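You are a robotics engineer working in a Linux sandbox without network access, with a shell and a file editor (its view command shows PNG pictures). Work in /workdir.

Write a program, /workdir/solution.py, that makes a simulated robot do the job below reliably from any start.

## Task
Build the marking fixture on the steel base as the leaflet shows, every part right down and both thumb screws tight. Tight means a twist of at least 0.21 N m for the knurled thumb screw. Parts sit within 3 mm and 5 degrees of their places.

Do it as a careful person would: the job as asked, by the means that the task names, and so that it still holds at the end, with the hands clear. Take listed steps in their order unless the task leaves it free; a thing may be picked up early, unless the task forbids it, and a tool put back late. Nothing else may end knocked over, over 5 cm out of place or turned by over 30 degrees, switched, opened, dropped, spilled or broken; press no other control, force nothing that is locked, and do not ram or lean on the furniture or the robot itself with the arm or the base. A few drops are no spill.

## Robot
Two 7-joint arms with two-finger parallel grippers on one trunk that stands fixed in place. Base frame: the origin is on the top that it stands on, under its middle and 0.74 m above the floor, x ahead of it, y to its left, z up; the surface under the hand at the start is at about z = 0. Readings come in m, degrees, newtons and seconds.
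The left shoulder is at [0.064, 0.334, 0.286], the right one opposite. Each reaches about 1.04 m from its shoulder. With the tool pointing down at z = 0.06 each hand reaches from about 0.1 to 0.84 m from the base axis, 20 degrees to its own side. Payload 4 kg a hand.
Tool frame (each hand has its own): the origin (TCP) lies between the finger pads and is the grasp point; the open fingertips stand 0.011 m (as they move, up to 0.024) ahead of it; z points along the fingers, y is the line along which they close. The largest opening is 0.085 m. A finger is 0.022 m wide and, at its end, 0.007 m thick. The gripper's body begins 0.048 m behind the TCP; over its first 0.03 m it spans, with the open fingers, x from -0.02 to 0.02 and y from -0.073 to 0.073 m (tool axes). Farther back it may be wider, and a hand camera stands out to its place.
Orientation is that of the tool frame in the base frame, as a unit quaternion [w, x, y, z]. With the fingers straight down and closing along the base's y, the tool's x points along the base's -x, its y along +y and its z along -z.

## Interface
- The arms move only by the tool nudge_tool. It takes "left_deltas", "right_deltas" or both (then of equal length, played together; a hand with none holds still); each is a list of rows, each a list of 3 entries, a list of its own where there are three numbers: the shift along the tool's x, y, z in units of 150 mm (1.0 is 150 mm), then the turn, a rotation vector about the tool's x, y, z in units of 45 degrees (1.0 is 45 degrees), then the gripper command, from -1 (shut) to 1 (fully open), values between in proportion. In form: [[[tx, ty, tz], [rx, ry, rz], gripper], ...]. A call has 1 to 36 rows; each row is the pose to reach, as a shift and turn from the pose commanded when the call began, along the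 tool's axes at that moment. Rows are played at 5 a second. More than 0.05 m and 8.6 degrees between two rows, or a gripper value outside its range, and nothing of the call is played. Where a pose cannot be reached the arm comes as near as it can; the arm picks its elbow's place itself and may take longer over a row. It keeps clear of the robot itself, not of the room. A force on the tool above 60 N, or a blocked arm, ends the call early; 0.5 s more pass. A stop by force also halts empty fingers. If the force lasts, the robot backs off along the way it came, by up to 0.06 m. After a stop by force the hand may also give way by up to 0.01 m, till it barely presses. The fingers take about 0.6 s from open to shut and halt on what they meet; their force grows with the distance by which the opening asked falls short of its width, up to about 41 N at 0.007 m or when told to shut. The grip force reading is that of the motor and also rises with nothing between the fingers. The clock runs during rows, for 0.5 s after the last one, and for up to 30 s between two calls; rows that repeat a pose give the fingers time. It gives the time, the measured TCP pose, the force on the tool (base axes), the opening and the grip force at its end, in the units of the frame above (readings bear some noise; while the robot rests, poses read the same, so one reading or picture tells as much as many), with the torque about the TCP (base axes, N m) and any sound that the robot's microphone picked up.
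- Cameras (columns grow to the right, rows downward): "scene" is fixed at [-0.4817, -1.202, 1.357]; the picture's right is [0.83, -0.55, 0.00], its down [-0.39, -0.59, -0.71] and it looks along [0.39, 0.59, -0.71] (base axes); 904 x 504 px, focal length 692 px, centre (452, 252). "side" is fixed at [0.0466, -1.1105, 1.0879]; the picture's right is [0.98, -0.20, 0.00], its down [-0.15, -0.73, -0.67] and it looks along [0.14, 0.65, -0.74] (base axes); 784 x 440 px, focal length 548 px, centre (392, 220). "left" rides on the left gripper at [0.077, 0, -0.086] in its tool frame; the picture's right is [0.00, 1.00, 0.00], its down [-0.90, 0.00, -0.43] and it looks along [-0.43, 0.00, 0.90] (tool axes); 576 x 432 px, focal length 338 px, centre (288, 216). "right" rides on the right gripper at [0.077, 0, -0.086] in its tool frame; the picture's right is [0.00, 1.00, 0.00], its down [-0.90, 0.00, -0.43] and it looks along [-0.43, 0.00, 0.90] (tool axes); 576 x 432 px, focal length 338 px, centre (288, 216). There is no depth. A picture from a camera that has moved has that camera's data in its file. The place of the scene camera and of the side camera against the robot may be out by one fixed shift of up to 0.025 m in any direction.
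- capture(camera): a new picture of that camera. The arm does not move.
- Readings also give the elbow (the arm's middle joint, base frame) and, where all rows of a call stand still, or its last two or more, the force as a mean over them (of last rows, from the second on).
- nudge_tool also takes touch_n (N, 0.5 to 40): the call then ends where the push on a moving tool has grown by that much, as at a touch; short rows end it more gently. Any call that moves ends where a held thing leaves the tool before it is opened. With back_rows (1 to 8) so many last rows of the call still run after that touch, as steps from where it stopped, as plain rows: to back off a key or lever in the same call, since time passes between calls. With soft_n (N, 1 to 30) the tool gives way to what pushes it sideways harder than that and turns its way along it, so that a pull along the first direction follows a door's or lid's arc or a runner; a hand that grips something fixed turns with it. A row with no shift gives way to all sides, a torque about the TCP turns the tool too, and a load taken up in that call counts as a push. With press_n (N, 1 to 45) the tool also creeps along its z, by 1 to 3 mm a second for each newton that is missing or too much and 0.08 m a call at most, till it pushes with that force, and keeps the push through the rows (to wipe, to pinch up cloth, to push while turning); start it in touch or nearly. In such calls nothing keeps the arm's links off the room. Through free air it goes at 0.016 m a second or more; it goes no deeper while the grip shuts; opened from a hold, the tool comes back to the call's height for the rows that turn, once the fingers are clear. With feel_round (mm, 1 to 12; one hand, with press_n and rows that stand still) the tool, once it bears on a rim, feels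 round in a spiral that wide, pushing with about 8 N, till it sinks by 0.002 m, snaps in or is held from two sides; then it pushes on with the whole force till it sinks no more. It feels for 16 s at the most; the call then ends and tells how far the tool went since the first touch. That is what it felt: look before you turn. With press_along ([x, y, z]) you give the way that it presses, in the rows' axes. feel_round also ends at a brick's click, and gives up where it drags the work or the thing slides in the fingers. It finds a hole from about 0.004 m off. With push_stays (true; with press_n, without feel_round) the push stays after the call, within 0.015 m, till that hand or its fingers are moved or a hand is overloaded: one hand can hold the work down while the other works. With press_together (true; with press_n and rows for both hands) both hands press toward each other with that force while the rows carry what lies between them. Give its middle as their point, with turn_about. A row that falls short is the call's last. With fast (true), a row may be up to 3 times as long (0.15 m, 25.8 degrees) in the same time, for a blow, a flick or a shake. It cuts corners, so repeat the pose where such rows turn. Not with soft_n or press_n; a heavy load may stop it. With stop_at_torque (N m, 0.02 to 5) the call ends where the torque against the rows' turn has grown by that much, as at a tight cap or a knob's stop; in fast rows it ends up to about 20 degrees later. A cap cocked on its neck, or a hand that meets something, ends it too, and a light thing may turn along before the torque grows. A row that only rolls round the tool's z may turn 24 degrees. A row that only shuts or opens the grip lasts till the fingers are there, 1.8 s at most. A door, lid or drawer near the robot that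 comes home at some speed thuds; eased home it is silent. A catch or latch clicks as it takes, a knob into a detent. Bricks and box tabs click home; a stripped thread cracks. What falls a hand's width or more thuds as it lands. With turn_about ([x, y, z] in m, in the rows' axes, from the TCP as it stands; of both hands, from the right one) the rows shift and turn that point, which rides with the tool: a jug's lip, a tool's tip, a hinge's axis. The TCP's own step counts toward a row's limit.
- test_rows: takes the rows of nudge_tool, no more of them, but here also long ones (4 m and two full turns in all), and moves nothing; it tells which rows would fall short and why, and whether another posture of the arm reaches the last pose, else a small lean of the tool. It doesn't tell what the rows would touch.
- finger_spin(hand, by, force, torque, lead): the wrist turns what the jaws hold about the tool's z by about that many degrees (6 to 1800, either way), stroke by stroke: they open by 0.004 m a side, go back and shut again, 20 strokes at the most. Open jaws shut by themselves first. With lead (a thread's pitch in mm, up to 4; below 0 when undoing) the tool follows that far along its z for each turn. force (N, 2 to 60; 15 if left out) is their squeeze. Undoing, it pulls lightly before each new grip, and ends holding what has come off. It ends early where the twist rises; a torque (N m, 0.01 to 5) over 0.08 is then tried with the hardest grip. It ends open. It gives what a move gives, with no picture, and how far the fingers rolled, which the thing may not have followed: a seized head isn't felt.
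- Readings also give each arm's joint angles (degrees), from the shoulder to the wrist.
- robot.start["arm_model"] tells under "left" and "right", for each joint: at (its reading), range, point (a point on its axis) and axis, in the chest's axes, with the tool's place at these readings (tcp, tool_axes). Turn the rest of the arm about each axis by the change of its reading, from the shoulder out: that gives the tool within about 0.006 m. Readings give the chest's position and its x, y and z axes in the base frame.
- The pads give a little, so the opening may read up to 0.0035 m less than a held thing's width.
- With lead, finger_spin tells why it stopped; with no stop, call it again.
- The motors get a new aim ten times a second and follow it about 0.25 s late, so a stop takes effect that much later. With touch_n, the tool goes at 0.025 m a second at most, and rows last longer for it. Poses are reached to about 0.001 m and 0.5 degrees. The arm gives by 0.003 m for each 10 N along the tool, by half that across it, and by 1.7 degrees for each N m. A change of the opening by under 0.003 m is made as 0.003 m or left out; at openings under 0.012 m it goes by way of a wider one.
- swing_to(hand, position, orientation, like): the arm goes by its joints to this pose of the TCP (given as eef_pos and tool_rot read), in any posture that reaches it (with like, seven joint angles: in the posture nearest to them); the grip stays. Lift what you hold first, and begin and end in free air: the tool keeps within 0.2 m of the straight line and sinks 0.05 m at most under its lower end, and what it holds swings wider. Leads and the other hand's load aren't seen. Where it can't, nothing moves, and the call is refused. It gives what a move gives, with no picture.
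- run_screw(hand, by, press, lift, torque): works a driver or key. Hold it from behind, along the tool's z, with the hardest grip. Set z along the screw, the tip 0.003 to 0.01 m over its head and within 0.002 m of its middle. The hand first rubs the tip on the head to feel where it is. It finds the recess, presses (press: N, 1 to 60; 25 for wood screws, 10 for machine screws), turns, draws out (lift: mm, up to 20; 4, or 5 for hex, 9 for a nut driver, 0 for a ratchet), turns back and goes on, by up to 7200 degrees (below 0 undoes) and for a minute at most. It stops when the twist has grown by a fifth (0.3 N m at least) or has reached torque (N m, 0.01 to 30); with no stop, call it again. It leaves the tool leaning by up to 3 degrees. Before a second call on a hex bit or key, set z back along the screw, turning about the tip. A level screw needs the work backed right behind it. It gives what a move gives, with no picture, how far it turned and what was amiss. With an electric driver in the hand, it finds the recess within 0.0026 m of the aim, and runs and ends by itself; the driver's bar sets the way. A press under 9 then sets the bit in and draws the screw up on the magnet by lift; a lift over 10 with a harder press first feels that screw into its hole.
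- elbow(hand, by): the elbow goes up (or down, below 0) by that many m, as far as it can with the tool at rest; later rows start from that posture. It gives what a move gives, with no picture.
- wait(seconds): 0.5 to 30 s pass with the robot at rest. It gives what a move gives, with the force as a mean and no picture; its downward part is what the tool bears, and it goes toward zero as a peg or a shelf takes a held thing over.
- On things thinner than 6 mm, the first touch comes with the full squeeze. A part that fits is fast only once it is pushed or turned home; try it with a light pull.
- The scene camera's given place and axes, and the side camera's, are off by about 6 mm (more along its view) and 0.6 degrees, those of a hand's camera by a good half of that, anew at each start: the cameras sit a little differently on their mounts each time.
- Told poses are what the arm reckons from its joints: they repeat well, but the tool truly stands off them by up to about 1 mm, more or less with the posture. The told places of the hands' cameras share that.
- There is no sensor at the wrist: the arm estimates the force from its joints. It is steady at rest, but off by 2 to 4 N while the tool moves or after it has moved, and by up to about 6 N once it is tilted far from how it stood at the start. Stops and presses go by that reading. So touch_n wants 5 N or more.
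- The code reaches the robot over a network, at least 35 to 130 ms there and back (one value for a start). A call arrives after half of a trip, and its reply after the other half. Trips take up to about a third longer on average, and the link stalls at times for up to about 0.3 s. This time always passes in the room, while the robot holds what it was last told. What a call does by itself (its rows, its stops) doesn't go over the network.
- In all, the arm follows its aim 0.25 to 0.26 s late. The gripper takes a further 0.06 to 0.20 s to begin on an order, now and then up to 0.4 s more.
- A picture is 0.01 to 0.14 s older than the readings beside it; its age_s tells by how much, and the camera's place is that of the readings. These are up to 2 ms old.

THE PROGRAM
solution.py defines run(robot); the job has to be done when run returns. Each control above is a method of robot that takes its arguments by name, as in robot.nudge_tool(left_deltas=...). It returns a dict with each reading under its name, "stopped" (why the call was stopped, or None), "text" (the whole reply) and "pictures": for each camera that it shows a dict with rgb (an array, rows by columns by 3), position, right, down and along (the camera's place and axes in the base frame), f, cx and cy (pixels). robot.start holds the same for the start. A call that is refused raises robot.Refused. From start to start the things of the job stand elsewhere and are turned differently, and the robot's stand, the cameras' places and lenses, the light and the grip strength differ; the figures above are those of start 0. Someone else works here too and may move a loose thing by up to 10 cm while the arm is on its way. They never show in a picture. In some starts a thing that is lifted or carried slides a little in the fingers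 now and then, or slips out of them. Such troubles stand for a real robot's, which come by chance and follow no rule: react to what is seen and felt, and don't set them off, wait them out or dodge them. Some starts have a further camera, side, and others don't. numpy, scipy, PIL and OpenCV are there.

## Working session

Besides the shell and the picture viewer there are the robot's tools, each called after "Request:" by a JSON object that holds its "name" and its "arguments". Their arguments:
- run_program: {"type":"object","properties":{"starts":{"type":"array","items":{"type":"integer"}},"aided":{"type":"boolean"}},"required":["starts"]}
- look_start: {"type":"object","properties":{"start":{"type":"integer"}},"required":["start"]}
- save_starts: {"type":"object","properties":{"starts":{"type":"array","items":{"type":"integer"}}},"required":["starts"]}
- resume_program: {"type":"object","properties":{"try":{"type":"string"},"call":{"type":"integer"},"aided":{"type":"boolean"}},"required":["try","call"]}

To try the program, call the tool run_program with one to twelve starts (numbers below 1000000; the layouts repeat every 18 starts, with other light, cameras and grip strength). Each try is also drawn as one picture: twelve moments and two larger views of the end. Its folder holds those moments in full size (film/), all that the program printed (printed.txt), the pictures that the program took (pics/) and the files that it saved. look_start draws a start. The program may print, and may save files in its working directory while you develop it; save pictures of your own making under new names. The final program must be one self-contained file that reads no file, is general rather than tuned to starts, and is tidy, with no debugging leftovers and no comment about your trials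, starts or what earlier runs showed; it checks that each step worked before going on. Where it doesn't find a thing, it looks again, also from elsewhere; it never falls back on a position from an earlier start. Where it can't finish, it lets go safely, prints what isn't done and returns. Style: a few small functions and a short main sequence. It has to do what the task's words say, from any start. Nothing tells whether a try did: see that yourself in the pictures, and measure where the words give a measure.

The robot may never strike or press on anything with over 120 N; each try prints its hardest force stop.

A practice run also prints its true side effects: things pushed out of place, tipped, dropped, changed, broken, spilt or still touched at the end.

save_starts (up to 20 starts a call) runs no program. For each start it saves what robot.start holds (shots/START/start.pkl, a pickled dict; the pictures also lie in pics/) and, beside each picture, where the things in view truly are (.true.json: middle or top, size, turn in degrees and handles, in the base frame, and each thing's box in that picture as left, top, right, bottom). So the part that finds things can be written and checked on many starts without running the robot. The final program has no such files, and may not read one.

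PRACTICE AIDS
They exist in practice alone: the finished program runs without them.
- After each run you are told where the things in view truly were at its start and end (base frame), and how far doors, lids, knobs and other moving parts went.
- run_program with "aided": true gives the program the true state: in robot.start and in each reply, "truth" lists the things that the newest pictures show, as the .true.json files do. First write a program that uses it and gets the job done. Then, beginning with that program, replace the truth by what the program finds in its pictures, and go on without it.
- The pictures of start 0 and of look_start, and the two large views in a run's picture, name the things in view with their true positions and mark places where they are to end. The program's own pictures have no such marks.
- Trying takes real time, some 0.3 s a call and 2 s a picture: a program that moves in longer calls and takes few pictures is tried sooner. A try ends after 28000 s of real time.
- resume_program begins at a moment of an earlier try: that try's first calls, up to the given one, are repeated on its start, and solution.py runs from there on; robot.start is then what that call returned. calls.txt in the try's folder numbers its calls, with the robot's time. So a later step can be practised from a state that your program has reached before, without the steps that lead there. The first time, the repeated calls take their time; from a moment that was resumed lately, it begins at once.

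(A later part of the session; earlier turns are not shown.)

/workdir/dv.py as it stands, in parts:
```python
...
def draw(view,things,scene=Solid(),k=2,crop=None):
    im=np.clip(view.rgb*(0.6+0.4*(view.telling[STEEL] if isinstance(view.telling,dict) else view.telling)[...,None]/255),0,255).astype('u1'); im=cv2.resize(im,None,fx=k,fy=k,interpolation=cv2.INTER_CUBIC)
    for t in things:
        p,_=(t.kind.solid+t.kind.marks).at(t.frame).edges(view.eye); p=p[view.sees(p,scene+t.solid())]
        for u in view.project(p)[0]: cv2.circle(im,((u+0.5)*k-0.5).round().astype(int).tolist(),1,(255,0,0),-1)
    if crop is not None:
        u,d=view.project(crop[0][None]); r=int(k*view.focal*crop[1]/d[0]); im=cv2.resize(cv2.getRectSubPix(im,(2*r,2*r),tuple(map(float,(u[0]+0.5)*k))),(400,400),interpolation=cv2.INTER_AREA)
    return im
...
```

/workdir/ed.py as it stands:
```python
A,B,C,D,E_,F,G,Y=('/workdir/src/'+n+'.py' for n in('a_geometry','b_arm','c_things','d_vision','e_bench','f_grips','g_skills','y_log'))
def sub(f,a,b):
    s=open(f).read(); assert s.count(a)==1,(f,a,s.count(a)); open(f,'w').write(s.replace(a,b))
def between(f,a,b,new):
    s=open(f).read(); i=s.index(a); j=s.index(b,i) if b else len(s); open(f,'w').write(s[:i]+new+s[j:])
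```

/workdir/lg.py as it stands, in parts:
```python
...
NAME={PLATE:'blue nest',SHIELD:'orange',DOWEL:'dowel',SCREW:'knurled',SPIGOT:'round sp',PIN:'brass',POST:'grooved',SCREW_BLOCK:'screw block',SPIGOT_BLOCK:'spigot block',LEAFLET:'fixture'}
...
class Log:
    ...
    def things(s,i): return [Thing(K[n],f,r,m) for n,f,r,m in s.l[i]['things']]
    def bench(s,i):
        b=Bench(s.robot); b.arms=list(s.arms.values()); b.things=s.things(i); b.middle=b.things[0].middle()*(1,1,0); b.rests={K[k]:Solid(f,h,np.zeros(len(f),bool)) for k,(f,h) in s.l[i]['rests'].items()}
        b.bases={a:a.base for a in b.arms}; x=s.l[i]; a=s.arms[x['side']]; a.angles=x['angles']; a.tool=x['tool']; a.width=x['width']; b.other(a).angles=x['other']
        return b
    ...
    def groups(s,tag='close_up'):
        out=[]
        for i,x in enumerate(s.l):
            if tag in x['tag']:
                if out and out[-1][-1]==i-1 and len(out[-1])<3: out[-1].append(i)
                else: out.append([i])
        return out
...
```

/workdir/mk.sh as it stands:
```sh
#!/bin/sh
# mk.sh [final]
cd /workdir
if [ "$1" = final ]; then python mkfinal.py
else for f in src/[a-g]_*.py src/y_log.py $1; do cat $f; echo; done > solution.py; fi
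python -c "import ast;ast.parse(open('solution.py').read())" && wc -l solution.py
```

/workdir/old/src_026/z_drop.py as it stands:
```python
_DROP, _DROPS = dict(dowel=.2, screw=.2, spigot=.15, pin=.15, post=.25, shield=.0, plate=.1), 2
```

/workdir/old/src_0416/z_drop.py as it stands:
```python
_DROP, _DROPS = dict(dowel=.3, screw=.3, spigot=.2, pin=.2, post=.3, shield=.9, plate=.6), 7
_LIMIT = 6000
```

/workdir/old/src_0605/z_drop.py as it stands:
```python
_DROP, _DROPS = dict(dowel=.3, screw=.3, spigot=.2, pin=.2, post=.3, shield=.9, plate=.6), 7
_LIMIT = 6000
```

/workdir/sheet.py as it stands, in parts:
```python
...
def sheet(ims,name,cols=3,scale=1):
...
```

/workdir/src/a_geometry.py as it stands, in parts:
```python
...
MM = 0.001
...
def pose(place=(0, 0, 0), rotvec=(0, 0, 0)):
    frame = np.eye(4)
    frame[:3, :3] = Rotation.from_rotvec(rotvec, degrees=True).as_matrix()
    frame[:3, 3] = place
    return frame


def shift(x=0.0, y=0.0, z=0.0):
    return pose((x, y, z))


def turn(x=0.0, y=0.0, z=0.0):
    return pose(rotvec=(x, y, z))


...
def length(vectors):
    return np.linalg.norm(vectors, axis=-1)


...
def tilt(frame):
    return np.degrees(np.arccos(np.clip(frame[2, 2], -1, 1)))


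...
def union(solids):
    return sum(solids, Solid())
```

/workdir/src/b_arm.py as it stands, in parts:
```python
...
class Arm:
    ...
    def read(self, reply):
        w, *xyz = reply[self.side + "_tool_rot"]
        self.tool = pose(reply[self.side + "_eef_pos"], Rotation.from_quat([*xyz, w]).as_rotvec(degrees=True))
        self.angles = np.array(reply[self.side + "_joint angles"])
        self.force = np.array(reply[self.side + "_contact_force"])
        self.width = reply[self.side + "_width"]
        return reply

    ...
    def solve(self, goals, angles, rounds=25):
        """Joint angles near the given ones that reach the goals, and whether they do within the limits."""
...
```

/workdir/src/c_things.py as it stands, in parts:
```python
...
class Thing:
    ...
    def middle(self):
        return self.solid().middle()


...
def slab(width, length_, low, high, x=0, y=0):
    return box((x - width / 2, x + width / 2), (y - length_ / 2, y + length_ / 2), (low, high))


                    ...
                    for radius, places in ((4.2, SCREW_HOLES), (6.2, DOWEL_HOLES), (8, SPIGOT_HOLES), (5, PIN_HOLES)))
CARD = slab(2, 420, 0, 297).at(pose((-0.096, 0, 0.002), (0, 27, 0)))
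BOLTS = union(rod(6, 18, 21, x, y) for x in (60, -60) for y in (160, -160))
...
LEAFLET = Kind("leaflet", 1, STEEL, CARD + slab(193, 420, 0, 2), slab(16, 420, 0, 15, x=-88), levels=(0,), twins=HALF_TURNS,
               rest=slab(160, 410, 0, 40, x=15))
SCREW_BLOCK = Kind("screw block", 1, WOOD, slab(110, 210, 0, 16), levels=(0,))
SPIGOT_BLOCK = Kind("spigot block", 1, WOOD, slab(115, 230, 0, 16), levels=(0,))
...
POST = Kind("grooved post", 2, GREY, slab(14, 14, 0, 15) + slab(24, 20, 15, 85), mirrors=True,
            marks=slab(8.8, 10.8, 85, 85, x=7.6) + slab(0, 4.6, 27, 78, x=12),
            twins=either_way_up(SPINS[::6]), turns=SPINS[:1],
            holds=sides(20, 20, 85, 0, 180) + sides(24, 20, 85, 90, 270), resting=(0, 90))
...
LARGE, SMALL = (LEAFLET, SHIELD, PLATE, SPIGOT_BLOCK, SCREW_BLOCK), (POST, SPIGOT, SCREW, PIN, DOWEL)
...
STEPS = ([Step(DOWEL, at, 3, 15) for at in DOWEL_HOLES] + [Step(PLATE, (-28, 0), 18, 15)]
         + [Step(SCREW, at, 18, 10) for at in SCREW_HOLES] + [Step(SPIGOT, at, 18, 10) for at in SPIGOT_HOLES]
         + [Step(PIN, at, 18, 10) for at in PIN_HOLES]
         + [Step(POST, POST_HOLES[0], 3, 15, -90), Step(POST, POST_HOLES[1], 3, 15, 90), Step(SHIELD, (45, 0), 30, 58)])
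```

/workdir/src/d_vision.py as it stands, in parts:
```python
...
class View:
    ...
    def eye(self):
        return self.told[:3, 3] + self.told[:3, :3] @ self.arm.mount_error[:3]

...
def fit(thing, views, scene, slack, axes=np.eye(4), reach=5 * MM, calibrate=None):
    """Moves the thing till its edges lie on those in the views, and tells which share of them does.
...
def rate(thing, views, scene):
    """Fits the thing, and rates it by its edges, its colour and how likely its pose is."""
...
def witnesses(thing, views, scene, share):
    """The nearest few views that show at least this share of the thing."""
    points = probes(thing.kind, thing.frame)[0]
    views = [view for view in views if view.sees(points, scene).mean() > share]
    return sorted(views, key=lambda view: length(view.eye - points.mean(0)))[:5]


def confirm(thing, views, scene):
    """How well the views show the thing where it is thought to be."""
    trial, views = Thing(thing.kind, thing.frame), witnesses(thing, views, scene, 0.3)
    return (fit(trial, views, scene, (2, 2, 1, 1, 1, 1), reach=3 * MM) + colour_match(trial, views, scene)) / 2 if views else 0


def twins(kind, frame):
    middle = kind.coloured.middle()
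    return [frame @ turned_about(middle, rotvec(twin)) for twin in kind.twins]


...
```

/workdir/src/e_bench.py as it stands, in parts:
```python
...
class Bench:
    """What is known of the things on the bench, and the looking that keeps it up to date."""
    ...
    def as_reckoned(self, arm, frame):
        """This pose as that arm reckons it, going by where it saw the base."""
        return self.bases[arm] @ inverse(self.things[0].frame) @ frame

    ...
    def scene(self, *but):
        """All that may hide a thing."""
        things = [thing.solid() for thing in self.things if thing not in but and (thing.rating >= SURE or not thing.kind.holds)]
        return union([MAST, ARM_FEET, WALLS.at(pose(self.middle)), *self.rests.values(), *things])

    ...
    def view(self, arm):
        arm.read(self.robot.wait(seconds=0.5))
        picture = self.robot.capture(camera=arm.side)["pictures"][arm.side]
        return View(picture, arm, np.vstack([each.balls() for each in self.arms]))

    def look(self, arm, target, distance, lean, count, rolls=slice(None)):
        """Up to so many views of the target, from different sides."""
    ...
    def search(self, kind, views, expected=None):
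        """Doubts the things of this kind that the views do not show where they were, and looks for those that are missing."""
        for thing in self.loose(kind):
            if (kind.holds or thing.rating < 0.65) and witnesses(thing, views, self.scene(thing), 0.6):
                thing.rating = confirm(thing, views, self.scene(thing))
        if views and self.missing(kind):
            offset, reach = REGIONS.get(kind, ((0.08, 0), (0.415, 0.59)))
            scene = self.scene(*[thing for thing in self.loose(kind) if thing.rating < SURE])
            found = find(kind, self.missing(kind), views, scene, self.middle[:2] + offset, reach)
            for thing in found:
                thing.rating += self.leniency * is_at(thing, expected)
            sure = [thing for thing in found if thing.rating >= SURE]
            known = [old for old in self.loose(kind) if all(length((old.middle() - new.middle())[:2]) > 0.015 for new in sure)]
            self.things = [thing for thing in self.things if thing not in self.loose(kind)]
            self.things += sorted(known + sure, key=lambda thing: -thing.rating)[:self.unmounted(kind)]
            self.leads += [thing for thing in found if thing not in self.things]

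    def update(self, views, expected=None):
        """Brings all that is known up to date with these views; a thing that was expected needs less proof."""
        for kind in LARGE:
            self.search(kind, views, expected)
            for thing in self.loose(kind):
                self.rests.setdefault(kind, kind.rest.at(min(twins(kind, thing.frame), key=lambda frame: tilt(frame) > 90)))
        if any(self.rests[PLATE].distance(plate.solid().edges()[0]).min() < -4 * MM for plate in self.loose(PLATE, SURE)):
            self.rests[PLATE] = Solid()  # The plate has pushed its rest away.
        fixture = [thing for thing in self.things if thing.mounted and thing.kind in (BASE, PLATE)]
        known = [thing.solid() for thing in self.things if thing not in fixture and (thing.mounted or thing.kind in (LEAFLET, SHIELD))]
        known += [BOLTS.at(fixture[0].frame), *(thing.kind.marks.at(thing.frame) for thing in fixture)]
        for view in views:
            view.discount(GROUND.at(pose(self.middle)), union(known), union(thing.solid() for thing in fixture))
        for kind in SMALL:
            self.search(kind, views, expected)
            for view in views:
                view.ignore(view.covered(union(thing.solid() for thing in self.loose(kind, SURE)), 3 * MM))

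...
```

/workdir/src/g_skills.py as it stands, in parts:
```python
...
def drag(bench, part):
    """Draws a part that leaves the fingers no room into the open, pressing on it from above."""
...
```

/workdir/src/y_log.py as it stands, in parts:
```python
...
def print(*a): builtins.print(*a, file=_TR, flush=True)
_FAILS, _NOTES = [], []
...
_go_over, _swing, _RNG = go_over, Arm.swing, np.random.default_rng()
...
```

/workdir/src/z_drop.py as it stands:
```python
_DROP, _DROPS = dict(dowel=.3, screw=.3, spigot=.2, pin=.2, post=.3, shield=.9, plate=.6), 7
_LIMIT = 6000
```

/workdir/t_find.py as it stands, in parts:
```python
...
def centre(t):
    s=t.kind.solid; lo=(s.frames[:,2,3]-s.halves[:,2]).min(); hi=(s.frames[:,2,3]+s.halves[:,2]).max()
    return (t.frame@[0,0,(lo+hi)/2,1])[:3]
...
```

```bash
cd /workdir && for r in 044 045; do for s in 106 107; do echo $r $s $(grep -E "^[0-9]+ \[" runs/${r}_start$s/trace.txt | awk '{print $NF}' | sort | uniq -c | tr '\n' ' ') REF $(grep -c REFUSED runs/${r}_start$s/trace.txt) POS $(grep -c POSTURE runs/${r}_start$s/trace.txt); done; done; python t_sw.py 045_start106 | cut -c1-200; python t_sw.py 045_start107 | cut -c1-200
```

```text
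044 106 5 2 33 3 2 4 REF 1 POS 0
044 107 1 2 11 3 REF 1 POS 0
045 106 9 2 27 3 4 4 REF 0 POS 0
045 107 6 2 32 3 2 4 REF 0 POS 0
[[ 0.999 -0.047  0.     0.595]
 [ 0.047  0.999  0.     0.039]
 [-0.    -0.     1.    -0.   ]
 [ 0.     0.     0.     1.   ]]
[ 0.8701  2.8559  5.9371 10.4155]
[[ 0.999 -0.047  0.     0.607]
 [ 0.047  0.999  0.    -0.037]
 [-0.    -0.     1.     0.002]
 [ 0.     0.     0.     1.   ]]
[1.0103 3.142  5.2161 6.3693]
```

```bash
cd /workdir && grep -n -B12 -A6 "seated 2 0.64" runs/043_start106/trace.txt | cut -c1-190 | head -60; python lg.py 043_start106 26 27
```

```text
1- cal [t118 v18 cpu4] left True [241.4  -6.   -0. ] [ 1.   1.4 -6.7  1.6 -5.3  5.2]
2- cal [t160 v22 cpu4] right True [242.1  -4.9   0. ] [-3.3 -0.7 -6.7 -0.6  3.8 -3.4]
3- update [t160 v22 cpu34] 12 new ['leaflet [595  38 137] t0 h3 r0.86', 'shield [ 268 -226   48] t0 h-90 r0.78', 'plate [272 254  17] t0 h87 r0.95', 'block [326 376   8] t0 h90 r0.95', 'bloc
4-STEP dowel (-42, 108) [t160 v22 cpu34]
5- update [t210 v25 cpu36] 3 new ['dowel [ 398 -447   15] t180 h58 r0.91']
6- part dowel [ 398 -447   15] t180 h58 r0.91 err [ 1.5  0.4 -0. ] true t0 y-18.0
7- move [t210 v25 cpu38] direct C0.88 right g0.77 c0.00/0.10 lean0/0
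8-  hover 0.69 [ 0.6 -0.3  0. ]
9-  DEV DROP at [0.199 0.103 0.156]
10-dowel: the dowel is not in the hand
11-  LOST at [0.2   0.102 0.115] from [ 0.399 -0.447  0.   ] 0.0
12:  seated 2 0.64 0 [0.5 0.8 1.2]
13- done err [-2.3  1.9 -9. ] true t12 y146.0
14-STEP dowel (-42, -108) [t254 v28 cpu39]
15- update [t310 v32 cpu43] 4 new ['dowel [  59 -244   15] t0 h0 r0.84']
16- part dowel [  59 -244   15] t0 h0 r0.84 err [-0.1 -1.   0. ] true t0 y167.0
17- move [t310 v32 cpu45] direct C2.06 left g1.22 c0.49/0.35 lean30/30
18-  hover 0.82 [-0.6 -0.3  0.2]
```

```bash
cd /workdir && cat > t_seat2.py <<'EOF'
from t_close import *
import multiprocessing as mp
def go(run):
    L=Log(run); out=[]; idx=[i for i,x in enumerate(L.l) if 'is_seated' in x['tag'] and 'tighten' not in x['tag']]
    gs=[]
    for i in idx:
        if gs and gs[-1][-1]==i-1: gs[-1].append(i)
        else: gs.append([i])
    for g in gs:
        if len(g)<2 or (g[-1]>=len(L.files) and not glob.glob(L.dir+f'/view{g[-1]}.png')): continue
        b=L.bench(g[0]); views=[L.view(i) for i in g[:2]]; n=sum(t.mounted for t in b.things)-1; arm=views[0].arm
        truth=[y for y in L.l[g[1]]['truth'] if 'centre' in y]; step=STEPS[n]
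        seat=b.as_reckoned(arm,step.seat(b.things[0].frame)); t=Thing(step.kind,seat)
        there=[y for y in truth if y['name'].startswith(NAME[step.kind]) and length(y['centre']-centre(t))<0.004]
        loose=[x for x in b.things if not x.mounted and x.kind is step.kind and length(x.middle()-t.middle())<0.06]
        sc=b.scene(*loose); s=fit(t,views,sc,(1.5,1.5,4,1,1,1),reach=4*MM); r=[]
        for h in (5,9,13):
            u=Thing(step.kind,shift(z=h*MM)@seat); x=fit(u,views,sc,(2,2,3,8,8,1),reach=4*MM); dz=(u.middle()-Thing(step.kind,seat).middle())[2]/MM
            r.append((x,dz,tilt(u.frame)))
        out.append((step.kind.name,bool(there),s,(t.frame-seat)[2,3]/MM,max([x for x,dz,_ in r if dz>3]+[0]),run,g[0],np.round(r,2).tolist()))
    return out
runs=[d.split('/')[-1] for d in sorted(glob.glob('/workdir/runs/*')) if d.split('/')[-1][:3] in sys.argv[1].split(',')]
with mp.Pool(2) as P: R=sum(P.map(go,runs,1),[])
for name in sorted({r[0] for r in R}):
    p=np.array([r[2]-r[4] for r in R if r[0]==name and r[1]])
    print(f'{name:13s} n{len(p)} margins',np.sort(p)[:5].round(2),'median',np.median(p).round(2))
for r in R:
    if (not r[1] and r[2]>0.4) or (r[1] and r[2]-r[4]<0.02): print(r[0],r[1],np.round(r[2:5],2),*r[5:])
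EOF
time OMP_NUM_THREADS=1 python t_seat2.py 038,039,040,043
```

```text
beam shield   n41 margins [0.01 0.03 0.03 0.03 0.05] median 0.21
brass pin     n127 margins [0.08 0.1  0.13 0.14 0.14] median 0.3
dowel         n91 margins [0.14 0.24 0.28 0.28 0.31] median 0.44
grooved post  n83 margins [0.03 0.07 0.08 0.1  0.12] median 0.23
nest plate    n45 margins [0.33 0.35 0.38 0.39 0.4 ] median 0.52
spigot        n134 margins [-0.02  0.06  0.09  0.19  0.22] median 0.43
thumb screw   n90 margins [0.12 0.16 0.2  0.24 0.25] median 0.38
beam shield True [0.75 1.02 0.74] 038_start75 136 [[0.73, 4.57, 0.43], [0.74, 4.64, 0.48], [0.54, 9.0, 2.41]]
dowel False [ 0.74 -0.61  0.32] 039_start83 47 [[0.74, -0.48, 1.25], [0.32, 12.59, 3.61], [0.32, 12.88, 3.75]]
spigot True [0.6  1.27 0.62] 039_start85 94 [[0.6, 1.35, 0.88], [0.62, 6.12, 2.57], [0.34, 10.66, 7.0]]
dowel False [ 0.65 -0.16  0.29] 039_start88 89 [[0.62, -0.03, 1.93], [0.29, 11.65, 5.03], [0.28, 11.81, 4.98]]
dowel False [0.64 1.22 0.71] 043_start106 26 [[0.67, 3.53, 8.46], [0.71, 10.69, 12.56], [0.63, 14.21, 7.74]]
real	0m49.461s
user	1m29.608s
sys	0m4.134s
```

View /workdir/v/t.png

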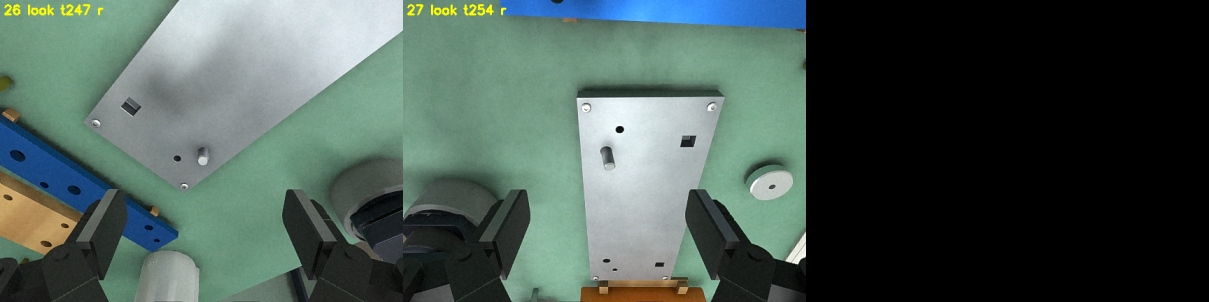

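```bash
cd /workdir && python - <<'EOF'
from ed import *
between(G,'def is_seated(','def drag(','''def shows_seated(seated, views, scene):
    """Whether the views show the thing in this very pose, rather than standing higher or the wrong way round."""
    def support(frame, lean):
        seen = Thing(seated.kind, frame)
        share = fit(seen, views, scene, (1.5, 1.5, 4, lean, lean, 1), reach=4 * MM)
        return share, seen.middle()[2] - seated.middle()[2] < 3 * MM

    raised = [support(shift(z=height * MM) @ seated.frame, 8) for height in (5, 9, 13)]
    rivals = [share for share, is_down in raised if not is_down]
    rivals += [support(twin, 1)[0] for twin in twins(seated.kind, seated.frame)[1:] if not seated.kind.is_round]
    share, is_down = support(seated.frame, 1)
    print("  seated", len(views), round(share, 2), is_down, round(max([0, *rivals]), 2))  # DEV
    return is_down and share > max([0.5, *rivals]) - 0.02


def is_seated(bench, arm, part, seat):
    """Looks from several sides whether a part like this one is right down in the seat."""
    seated, views = Thing(part.kind, bench.as_reckoned(arm, seat)), []
    for lean in (35, 28, 20):
        views += bench.look(arm, seated.middle(), 0.24 + 0.8 * part.kind.size, lean, 2)
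        if len(views) > 1 and shows_seated(seated, views, bench.scene(part)):
            return True
    print("  NOT SEATED")  # DEV
    return False


''')
EOF
cat > t_seat2.py <<'EOF'
from t_close import *
import multiprocessing as mp, builtins
_o=[]
src=open('/workdir/src/g_skills.py').read(); import dv
dv.print=lambda *a:_o.append(a); exec(src,dv.__dict__)
def go(run):
    L=Log(run); out=[]; idx=[i for i,x in enumerate(L.l) if 'is_seated' in x['tag']]
    gs=[]
    for i in idx:
        if gs and gs[-1][-1]==i-1: gs[-1].append(i)
        else: gs.append([i])
    for g in gs:
        if len(g)<2 or (g[-1]>=len(L.files) and not glob.glob(L.dir+f'/view{g[-1]}.png')): continue
        tight='tighten' in L.l[g[0]]['tag']
        b=L.bench(g[0]); views=[L.view(i) for i in g[:2]]; n=sum(t.mounted for t in b.things)-1-tight; arm=views[0].arm
        truth=[y for y in L.l[g[1]]['truth'] if 'centre' in y]; step=STEPS[n]
        seat=shift(z=-0.006*tight)@b.as_reckoned(arm,step.seat(b.things[0].frame)); t=Thing(step.kind,seat)
        there=[y for y in truth if y['name'].startswith(NAME[step.kind]) and length(y['centre']-centre(t))<0.004]
        loose=[x for x in b.things if (tight or not x.mounted) and x.kind is step.kind and length(x.middle()-t.middle())<0.06]
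        ok=dv.shows_seated(t,views,b.scene(*loose))
        out.append((step.kind.name+' tight'*tight,bool(there),ok,*_o[-1][2:],run,g[0],[y['centre'] for y in truth if y['name'].startswith(NAME[step.kind])]))
    return out
runs=[d.split('/')[-1] for d in sorted(glob.glob('/workdir/runs/*')) if d.split('/')[-1][:3] in sys.argv[1].split(',')]
with mp.Pool(2) as P: R=sum(P.map(go,runs,1),[])
for name in sorted({r[0] for r in R}):
    p=np.array([r[3]-r[5] for r in R if r[0]==name and r[1]])
    print(f'{name:18s} n{len(p)} margins',np.sort(p)[:5].round(2),'median',np.median(p).round(2))
for r in R:
    if r[1]!=r[2]: print(*r)
EOF
time OMP_NUM_THREADS=1 python t_seat2.py 038,039,040,043
```

```text
beam shield        n41 margins [0.01 0.02 0.03 0.05 0.06] median 0.22
brass pin          n127 margins [0.11 0.12 0.14 0.14 0.15] median 0.3
dowel              n91 margins [0.25 0.28 0.3  0.3  0.3 ] median 0.43
grooved post       n83 margins [-0.14 -0.03 -0.01  0.    0.03] median 0.12
nest plate         n45 margins [-0.25  0.17  0.17  0.17  0.17] median 0.22
spigot             n134 margins [-0.02  0.05  0.06  0.2   0.2 ] median 0.43
thumb screw        n90 margins [0.12 0.16 0.2  0.26 0.26] median 0.38
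thumb screw tight  n93 margins [0.03 0.05 0.12 0.15 0.23] median 0.38
grooved post True False 0.6 True 0.74 039_start81 224 [[0.337, 0.065, 0.046], [0.425, -0.452, 0.028]]
dowel False True 0.74 True 0.33 039_start83 47 []
dowel False True 0.65 True 0.29 039_start88 89 []
nest plate True False 0.7 True 0.95 040_start89 62 [[0.265, 0.046, 0.023]]
grooved post True False 0.73 True 0.76 040_start95 98 [[0.457, -0.33, 0.046], [0.337, 0.115, 0.046]]
real	1m5.741s
user	2m1.223s
sys	0m5.180s
```

```bash
cd /workdir && cat > /tmp/t.py <<'EOF'
import sys; sys.path.insert(0,'/workdir')
from t_close import *
ims=[]
for run,i in (('039_start81',224),('040_start95',98)):
    L=Log(run); b=L.bench(i); views=[L.view(j) for j in (i,i+1)]; n=sum(t.mounted for t in b.things)-1; step=STEPS[n]
    seat=b.as_reckoned(views[0].arm,step.seat(b.things[0].frame)); print(step.place,step.heading,[(y['centre'],y['yaw'],y['tilt']) for y in L.l[i+1]['truth'] if y['name'].startswith('grooved')])
    loose=[x for x in b.things if not x.mounted and x.kind is step.kind and length(x.middle()-Thing(POST,seat).middle())<0.06]
    for tw in twins(POST,seat):
        t=Thing(POST,tw); print(round(fit(t,views,b.scene(*loose),(1.5,1.5,4,1,1,1),reach=4*MM),2),end=' ')
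    print()
    t=Thing(POST,seat)
    for v in views: ims.append(draw(v,[],crop=(t.middle(),0.07)))
sheet(ims,'t',4,1)
EOF
python /tmp/t.py
```

```text
(45, 120) -90 [([0.337, 0.065, 0.046], 90.0, 0), ([0.425, -0.452, 0.028], -125.0, 90)]
0.6 0.48 0.74 0.49 0.45 0.39 0.5 0.41 
(45, 120) -90 [([0.457, -0.33, 0.046], -90.0, 0), ([0.337, 0.115, 0.046], -90.0, 0)]
0.73 0.54 0.76 0.5 0.48 0.35 0.51 0.41 
```

View /workdir/v/t.png

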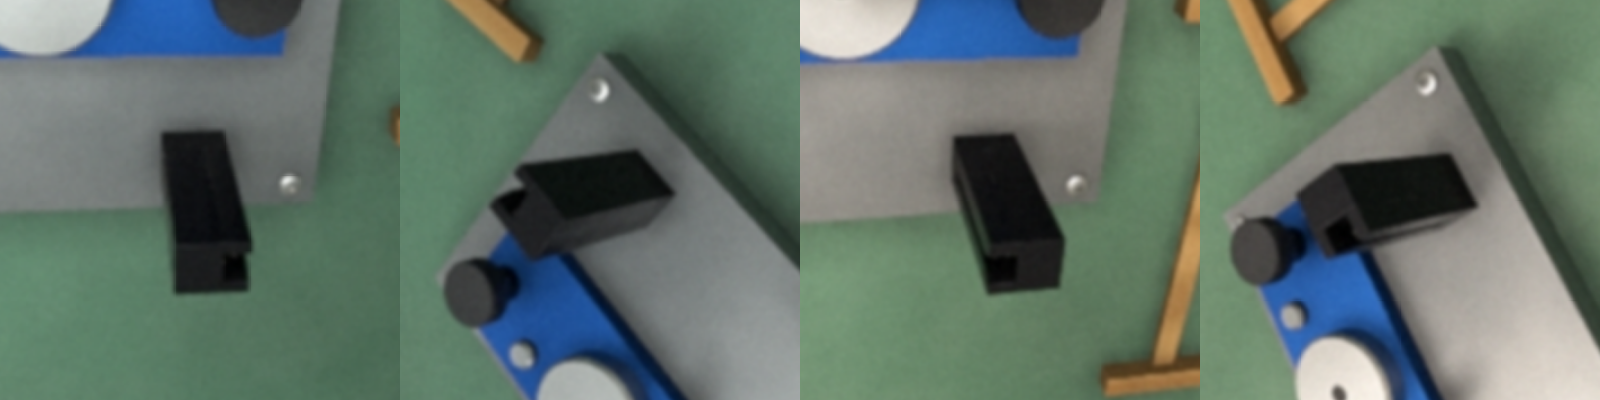

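```bash
cd /workdir && cat t_post.py t_close.py | head -80
```

```text
from dv import *
vs,l=logviews('015',5)
t=Thing(POST,pose((0.457,-0.39,0.004),(0,0,90))); print(fit(t,[vs[0],vs[1],vs[4]],Solid(),(3,3,1,.1,.1,3)),t.frame[:3,3])
ims=[rectify(vs[0],t.frame@shift(z=0.085),(-20,20),(-20,20),gain=0.45),rectify(vs[4],t.frame@shift(z=0.085),(-20,20),(-20,20),gain=0.45)]
t=Thing(POST,l[1]['tool']@inverse(pose((0,0,0.077))@DOWN@shift(z=-0.016))); print(fit(t,[vs[1]],Solid(),(3,1,1,.1,1,1),l[1]['tool']))
ims.append(rectify(vs[1],t.frame@shift(z=0.085),(-20,20),(-20,20),gain=0.45))
for s in(1,-1): ims.append(rectify(vs[1],t.frame@shift(x=s*0.012)@turn(z=90)@turn(x=90),(-20,20),(-5,95),res=0.15,gain=0.4))
sheet(ims,'post',cols=5)
"""re-runs the close-up identification of logged runs against the truth"""
from lg import *
def aimed(views):
    A=np.zeros((3,3)); b=np.zeros(3)
    for v in views:
        P=np.eye(3)-np.outer(v.told[:3,2],v.told[:3,2]); A+=P; b+=P@v.told[:3,3]
    return np.linalg.solve(A+1e-6*np.eye(3),b)
def case(L,g):
    b=L.bench(g[0]); views=[L.view(i) for i in g]; p=aimed(views)
    th=min(b.things[1:],key=lambda t:length(t.middle()-p)); b.things.remove(th); return b,views,th
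if __name__=='__main__':
  for run in sys.argv[1:]:
    L=Log(run); s=run; n=0
    for g in L.groups():
        if len(g)<2 or g[-1]>=len(L.files) and not glob.glob(L.dir+'/view*'): continue
        b,views,th=case(L,g); before=list(b.things); t0=time.time(); b.update(views); n+=1
        truth=L.l[g[-1]]['truth']
        new=[t for t in b.things if t not in before]
        tr=[x for x in truth if x['name'].startswith(NAME[th.kind]) and 'centre' in x and length(x['centre']-th.middle())<0.03]
        if tr and not [t for t in new if t.kind is th.kind]: s+=f"\n  {g} MISS {th.kind.name} {tr[0]['centre']} t{tr[0]['tilt']} leads {[(round(t.rating,2),t.dbg) for t in b.leads if t.kind is th.kind]}"
        for x in new:
            tr=[y for y in truth if y['name'].startswith(NAME[x.kind]) and 'centre' in y]
            if not tr: s+=f'\n  {g} PHANTOM {x.kind.name} {centre(x)} {x.rating:.2f}'; continue
            k=min(tr,key=lambda k:length(centre(x)-k['centre'])); e=(centre(x)-k['centre'])*1000
            dt=min(abs(tilt(x.frame)-k['tilt']),abs(180-tilt(x.frame)-k['tilt']) if x.kind is DOWEL else 999)
            if length(e)>2.5 or dt>3 or x.rating<0.65: s+=f"\n  {g} {x.kind.name} {centre(x).round(2)} r{x.rating:.2f} {x.dbg} e{e.round(1)} t{tilt(x.frame):.0f}/{k['tilt']}"
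    print(s,'\n  n',n,flush=True)
```

```bash
cd /workdir && cat > t_post2.py <<'EOF'
from t_close import *
import multiprocessing as mp
mouth=slab(8.8, 10.8, 85, 85, x=7.6); side=slab(0, 4.6, 27, 78, x=12)
inner=slab(8.8,0,85,85,x=7.6,y=5.4)+slab(8.8,0,85,85,x=7.6,y=-5.4)+slab(0,10.8,85,85,x=3.2)
VAR={'now':mouth+side,'m3':mouth+mouth+mouth+side,'m5':union([mouth]*5)+side,'m3only':mouth+mouth+mouth,'m2':mouth+mouth+side}
def go(run):
    L=Log(run); out=[]
    for tag in ('is_seated','close_up'):
      for g in L.groups(tag):
        if len(g)<2 or (g[-1]>=len(L.files) and not glob.glob(L.dir+f'/view{g[-1]}.png')): continue
        A=np.zeros((3,3)); bb=np.zeros(3)
        for i in g:
            d=np.array(L.l[i]['pic']['along']); P=np.eye(3)-np.outer(d,d); A+=P; bb+=P@L.l[i]['pic']['position']
        p=np.linalg.solve(A+1e-6*np.eye(3),bb)
        tr=[y for y in L.l[g[-1]]['truth'] if y['name'].startswith('grooved') and 'centre' in y and y['tilt']<2 and length(y['centre']-p)<0.03]
        if not tr: continue
        b=L.bench(g[0]); views=[L.view(i) for i in (g[:2] if tag=='is_seated' else g)]; y=tr[0]
        f=pose(y['centre'])@turn(z=y['yaw'])@shift(z=-0.0425); sc=b.scene(*[x for x in b.things if x.kind is POST and length(x.middle()-y['centre'])<0.025])
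        r=[]
        for m in VAR.values():
            POST.marks=m; s=[fit(Thing(POST,f@turn(z=a)),views,sc,(2,2,4,1,1,2),reach=4*MM) for a in (0,180)]; r.append((s[0],s[0]-s[1]))
        out.append((tag,r))
    return out
runs=[d.split('/')[-1] for d in sorted(glob.glob('/workdir/runs/*')) if d.split('/')[-1][:3] in sys.argv[1].split(',')]
with mp.Pool(2) as P: R=sum(P.map(go,runs,1),[])
for tag in ('is_seated','close_up'):
    a=np.array([r for t,r in R if t==tag]); print(tag,len(a))
    for k,n in enumerate(VAR): print(f'  {n:7s} support',np.sort(a[:,k,0])[:3].round(2),np.median(a[:,k,0]).round(2),'margin',np.sort(a[:,k,1])[:6].round(2),np.median(a[:,k,1]).round(2))
EOF
time OMP_NUM_THREADS=1 python t_post2.py 026,038,039,040,043
```

```text
is_seated 113
  now     support [0.7  0.71 0.71] 0.82 margin [-0.02 -0.01  0.01  0.03  0.04  0.04] 0.12
  m3      support [0.63 0.66 0.68] 0.82 margin [0.04 0.07 0.08 0.09 0.11 0.11] 0.17
  m5      support [0.65 0.65 0.69] 0.81 margin [0.12 0.13 0.14 0.14 0.14 0.15] 0.21
  m3only  support [0.61 0.69 0.69] 0.81 margin [0.05 0.06 0.07 0.07 0.08 0.08] 0.13
  m2      support [0.67 0.68 0.68] 0.82 margin [0.03 0.04 0.05 0.06 0.07 0.08] 0.15
close_up 120
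  now     support [0.57 0.63 0.67] 0.87 margin [0.05 0.06 0.07 0.08 0.09 0.09] 0.14
  m3      support [0.6  0.64 0.7 ] 0.86 margin [0.12 0.12 0.13 0.14 0.14 0.14] 0.2
  m5      support [0.6  0.63 0.69] 0.85 margin [0.14 0.16 0.17 0.17 0.18 0.18] 0.24
  m3only  support [0.6  0.63 0.64] 0.85 margin [0.1 0.1 0.1 0.1 0.1 0.1] 0.15
  m2      support [0.57 0.63 0.68] 0.86 margin [0.09 0.1  0.1  0.11 0.11 0.11] 0.18
real	0m38.608s
user	1m12.577s
sys	0m1.920s
```

```bash
cd /workdir && cat > t_post3.py <<'EOF'
from t_close import *
mouth=slab(8.8, 10.8, 85, 85, x=7.6); side=slab(0, 4.6, 27, 78, x=12)
VAR={'now':mouth+side,'m4':union([mouth]*4)+side}
ims=[]
for run in [d.split('/')[-1] for d in sorted(glob.glob('/workdir/runs/*')) if d.split('/')[-1][:3] in sys.argv[1].split(',')]:
    L=Log(run); last=None
    for g in L.groups('close_up'):
        if len(g)<2 or (g[-1]>=len(L.files) and not glob.glob(L.dir+f'/view{g[-1]}.png')) or g[-1]+1>=len(L.l): continue
        A=np.zeros((3,3)); bb=np.zeros(3)
        for i in g:
            d=np.array(L.l[i]['pic']['along']); P=np.eye(3)-np.outer(d,d); A+=P; bb+=P@L.l[i]['pic']['position']
        p=np.linalg.solve(A+1e-6*np.eye(3),bb)
        tr=[y for y in L.l[g[-1]]['truth'] if y['name'].startswith('grooved') and 'centre' in y and y['tilt']>20 and length(y['centre']-p)<0.03]
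        th=[t for t in L.things(g[-1]+1) if t.kind is POST and length(t.middle()-p)<0.03]
        if not tr or not th: continue
        b=L.bench(g[0]); views=[L.view(i) for i in g]; sc=b.scene(*[x for x in b.things if x.kind is POST and length(x.middle()-p)<0.04]); s=f'{run} {g[0]} t{tr[0]["tilt"]}'
        for n,m in VAR.items():
            POST.marks=m; ts=[Thing(POST,f) for f in twins(POST,th[0].frame)]; r=np.array([rate(t,views,sc) for t in ts]); s+=f' | {n} {r[:4].round(2)} {r[4:].max():.2f}'
        print(s, 'groove z',th[0].frame[2,0].round(1))
        if len(ims)<24: ims+=[cv2.putText((255*(draw(v,[],crop=(th[0].middle(),0.06))/255)**0.6).astype('u1'),f'{run[-3:]} {g[0]}',(5,25),0,0.8,(255,255,0),2) for v in (views*2)[:3]]
sheet(ims,'t',6,0.65)
EOF
time OMP_NUM_THREADS=1 python t_post3.py 024,026,038,039,040,043
```

```text
026_start56 173 t100 | now [0.77 0.39 0.71 0.23] 0.43 | m4 [0.76 0.42 0.71 0.25] 0.63 groove z -0.0
026_start59 159 t90 | now [0.77 0.52 0.71 0.57] 0.49 | m4 [0.76 0.54 0.72 0.6 ] 0.49 groove z -1.0
026_start63 122 t90 | now [0.8  0.52 0.79 0.57] 0.59 | m4 [0.79 0.55 0.77 0.56] 0.59 groove z 1.0
038_start75 122 t90 | now [0.79 0.49 0.77 0.37] 0.68 | m4 [0.78 0.47 0.77 0.33] 0.66 groove z -0.0
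039_start77 137 t90 | now [0.68 0.5  0.7  0.54] 0.62 | m4 [0.68 0.49 0.7  0.59] 0.63 groove z -0.0
039_start81 214 t36 | now [0.59 0.48 0.6  0.46] 0.41 | m4 [0.61 0.42 0.55 0.45] 0.41 groove z 0.1
039_start81 245 t90 | now [0.68 0.5  0.62 0.5 ] 0.56 | m4 [0.66 0.53 0.63 0.47] 0.59 groove z -1.0
039_start82 165 t77 | now [0.72 0.49 0.64 0.53] 0.53 | m4 [0.72 0.53 0.64 0.55] 0.52 groove z 0.1
039_start82 168 t77 | now [0.73 0.55 0.7  0.54] 0.51 | m4 [0.71 0.52 0.68 0.55] 0.52 groove z 0.0
039_start83 185 t90 | now [0.79 0.6  0.77 0.59] 0.58 | m4 [0.76 0.6  0.76 0.56] 0.64 groove z 1.0
040_start95 109 t90 | now [0.73 0.55 0.69 0.62] 0.57 | m4 [0.73 0.58 0.68 0.64] 0.62 groove z -0.0
040_start95 116 t90 | now [0.77 0.6  0.72 0.48] 0.55 | m4 [0.76 0.48 0.72 0.44] 0.52 groove z 0.0
040_start97 147 t90 | now [0.72 0.46 0.69 0.55] 0.56 | m4 [0.69 0.49 0.69 0.55] 0.56 groove z 0.0
043_start103 199 t90 | now [0.69 0.55 0.67 0.54] 0.52 | m4 [0.72 0.53 0.68 0.58] 0.57 groove z 0.0
043_start108 194 t90 | now [0.68 0.47 0.66 0.47] 0.61 | m4 [0.69 0.51 0.69 0.49] 0.59 groove z 1.0
043_start109 215 t85 | now [0.68 0.46 0.6  0.53] 0.62 | m4 [0.68 0.46 0.57 0.51] 0.59 groove z 1.0
043_start109 219 t180 | now [0.74 0.47 0.69 0.47] 0.06 | m4 [0.74 0.49 0.7  0.53] 0.24 groove z -0.0
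043_start109 223 t180 | now [0.68 0.5  0.67 0.47] 0.23 | m4 [0.67 0.5  0.67 0.44] 0.25 groove z 0.0
043_start109 227 t90 | now [0.82 0.51 0.72 0.51] 0.65 | m4 [0.8  0.5  0.7  0.51] 0.63 groove z -1.0
043_start112 157 t74 | now [0.61 0.34 0.58 0.39] 0.46 | m4 [0.59 0.31 0.59 0.45] 0.46 groove z -0.9
043_start112 161 t90 | now [0.77 0.55 0.69 0.56] 0.59 | m4 [0.74 0.49 0.69 0.56] 0.60 groove z -1.0
real	0m36.605s
user	0m36.105s
sys	0m0.243s
```

View /workdir/v/t.png

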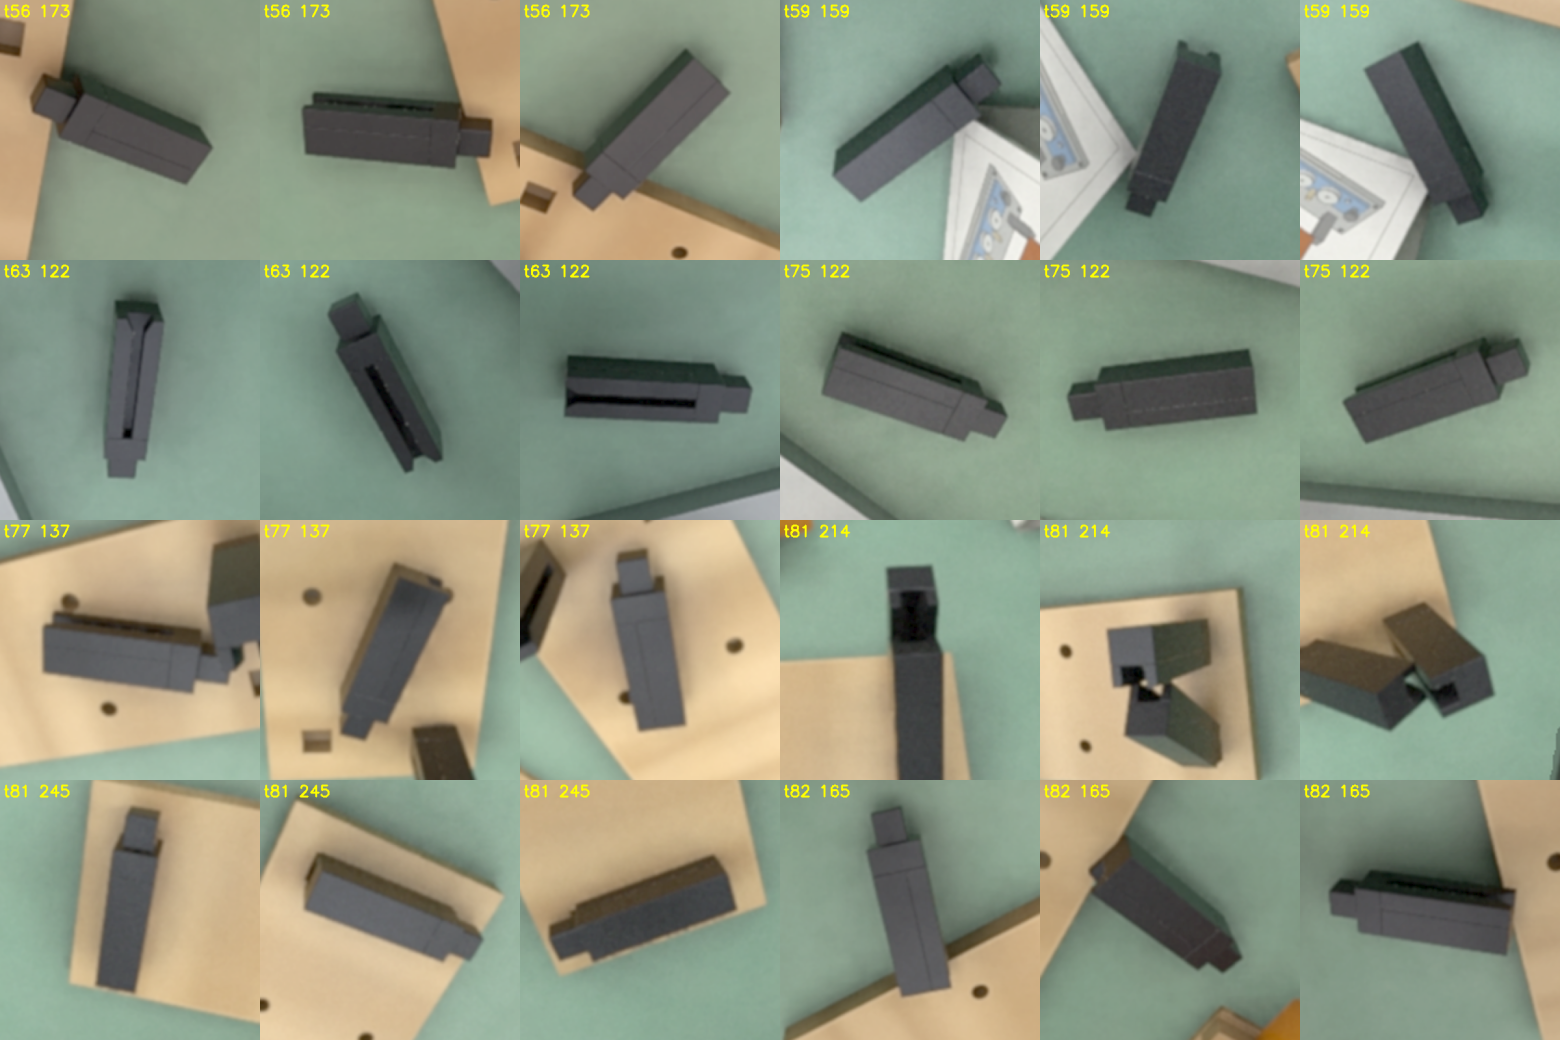

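```bash
cd /workdir && python - <<'EOF'
from ed import *
sub(C,"marks=slab(8.8, 10.8, 85, 85, x=7.6) + slab(0, 4.6, 27, 78, x=12),","marks=union(4 * [GROOVE_MOUTH]) + slab(0, 4.6, 27, 78, x=12),")
sub(C,"CARD = slab(","GROOVE_MOUTH = slab(8.8, 10.8, 85, 85, x=7.6)  # It counts fourfold, as little else shows the way round of a post.\nCARD = slab(")
EOF
cat t_moved.py; python t_moved.py 026 038 040 2>&1 | cut -c1-220 | head -60
```

```text
from lg import *
for d in sorted(glob.glob('/workdir/runs/*')):
    if d.split('/')[-1][:3] not in ('024','026','038','039','040','043'): continue
    l=pickle.load(open(d+'/log.pkl','rb')); first={}; out={}
    for i,x in enumerate(l):
        for y in x['truth'] or []:
            if 'centre' in y and y['name'] in('fixture leaflet','spigot block','screw block','plate rest','shield rest'):
                c=first.setdefault(y['name'],np.array(y['centre']))
                if length(c-y['centre'])>0.006: out.setdefault(y['name'],(i,(y['centre']-c).round(3)))
    if out: print(d.split('/')[-1],out)
024_start53 {'fixture leaflet': (77, array([-0.006,  0.002,  0.   ]))}
026_start57 {'plate rest': (60, array([-0.001,  0.007,  0.   ]))}
026_start58 {'fixture leaflet': (131, array([0.   , 0.007, 0.   ]))}
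039_start78 {'plate rest': (38, array([-0.008,  0.099,  0.   ]))}
039_start82 {'shield rest': (185, array([0.002, 0.006, 0.   ]))}
039_start85 {'plate rest': (124, array([-0.011, -0.003,  0.   ]))}
039_start86 {'shield rest': (135, array([0.006, 0.002, 0.   ]))}
040_start89 {'fixture leaflet': (161, array([ 0.016, -0.001,  0.   ]))}
043_start106 {'fixture leaflet': (33, array([-0.055, -0.027,  0.   ]))}
043_start107 {'fixture leaflet': (54, array([ 0.006, -0.002,  0.   ]))}
043_start108 {'plate rest': (56, array([0.027, 0.026, 0.   ]))}
```

```bash
cd /workdir && cat > t_conf.py <<'EOF'
from lg import *
import multiprocessing as mp
def go(run):
    L=Log(run); idx=[i for i,x in enumerate(L.l) if 'overview' in x['tag'] and i>22]; gs=[]; out=[]
    for i in idx:
        if gs and gs[-1][-1]==i-1 and len(gs[-1])<12: gs[-1].append(i)
        else: gs.append([i])
    for g in gs[:3]:
        if g[-1]>=len(L.files) and not glob.glob(L.dir+f'/view{g[-1]}.png'): continue
        b=L.bench(g[0]); views=[L.view(i) for i in g]; b.rests.pop(LEAFLET,None); r=[]
        for k in (LEAFLET,SPIGOT_BLOCK,SCREW_BLOCK):
            t=b.loose(k)[0]; r.append(confirm(t,views,b.scene(t)) if witnesses(t,views,b.scene(t),0.6) else np.nan)
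        out.append((run,g[0],np.round(r,2)))
    return out
runs=[d.split('/')[-1] for d in sorted(glob.glob('/workdir/runs/*')) if d.split('/')[-1][:3] in sys.argv[1].split(',')]
with mp.Pool(2) as P: R=sum(P.map(go,runs,1),[])
a=np.array([r[2] for r in R]); print(len(a),np.nanmedian(a,0),np.isnan(a).sum(0))
for r in R:
    if np.nanmin(r[2])<0.65: print(*r)
EOF
time OMP_NUM_THREADS=1 python t_conf.py 039,040,043
```

```text
19 [0.825 0.93  0.92 ] [1 0 0]
043_start106 154 [0.1  0.91 0.91]
043_start106 225 [0.07 0.94 0.88]
043_start107 188 [0.24 0.88 0.93]
043_start107 243 [0.52 0.84 0.93]
real	0m5.482s
user	0m9.188s
sys	0m0.584s
```

```bash
cd /workdir && python - <<'EOF'
from ed import *
sub(E_,"if (kind.holds or thing.rating < 0.65) and witnesses","if (kind.holds or not expected or thing.rating < 0.65) and witnesses")
sub(E_,'''needs less proof."""
        for kind in LARGE:''','''needs less proof."""
        self.rests.pop(LEAFLET, None)
        for kind in LARGE:''')
EOF
cat >> src/z_drop.py <<'EOF'
_locate = Bench.locate
def locate(self, kind, choice):
    p = _locate(self, kind, choice)
    if kind is POST and 'FLIP' not in _NOTES and _RNG.random() < 0.35: _NOTES.append('FLIP'); p.frame = p.frame @ turn(z=180); print('  DEV FLIP')
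    return p
Bench.locate = locate
EOF
sed -i 's/^_DROP, _DROPS = .*/_DROP, _DROPS = dict(dowel=.25, screw=.25, spigot=.15, pin=.15, post=.25, shield=.5, plate=.4), 4/' src/z_drop.py
./mk.sh src/z_drop.py
```

```text
1740 solution.py
```

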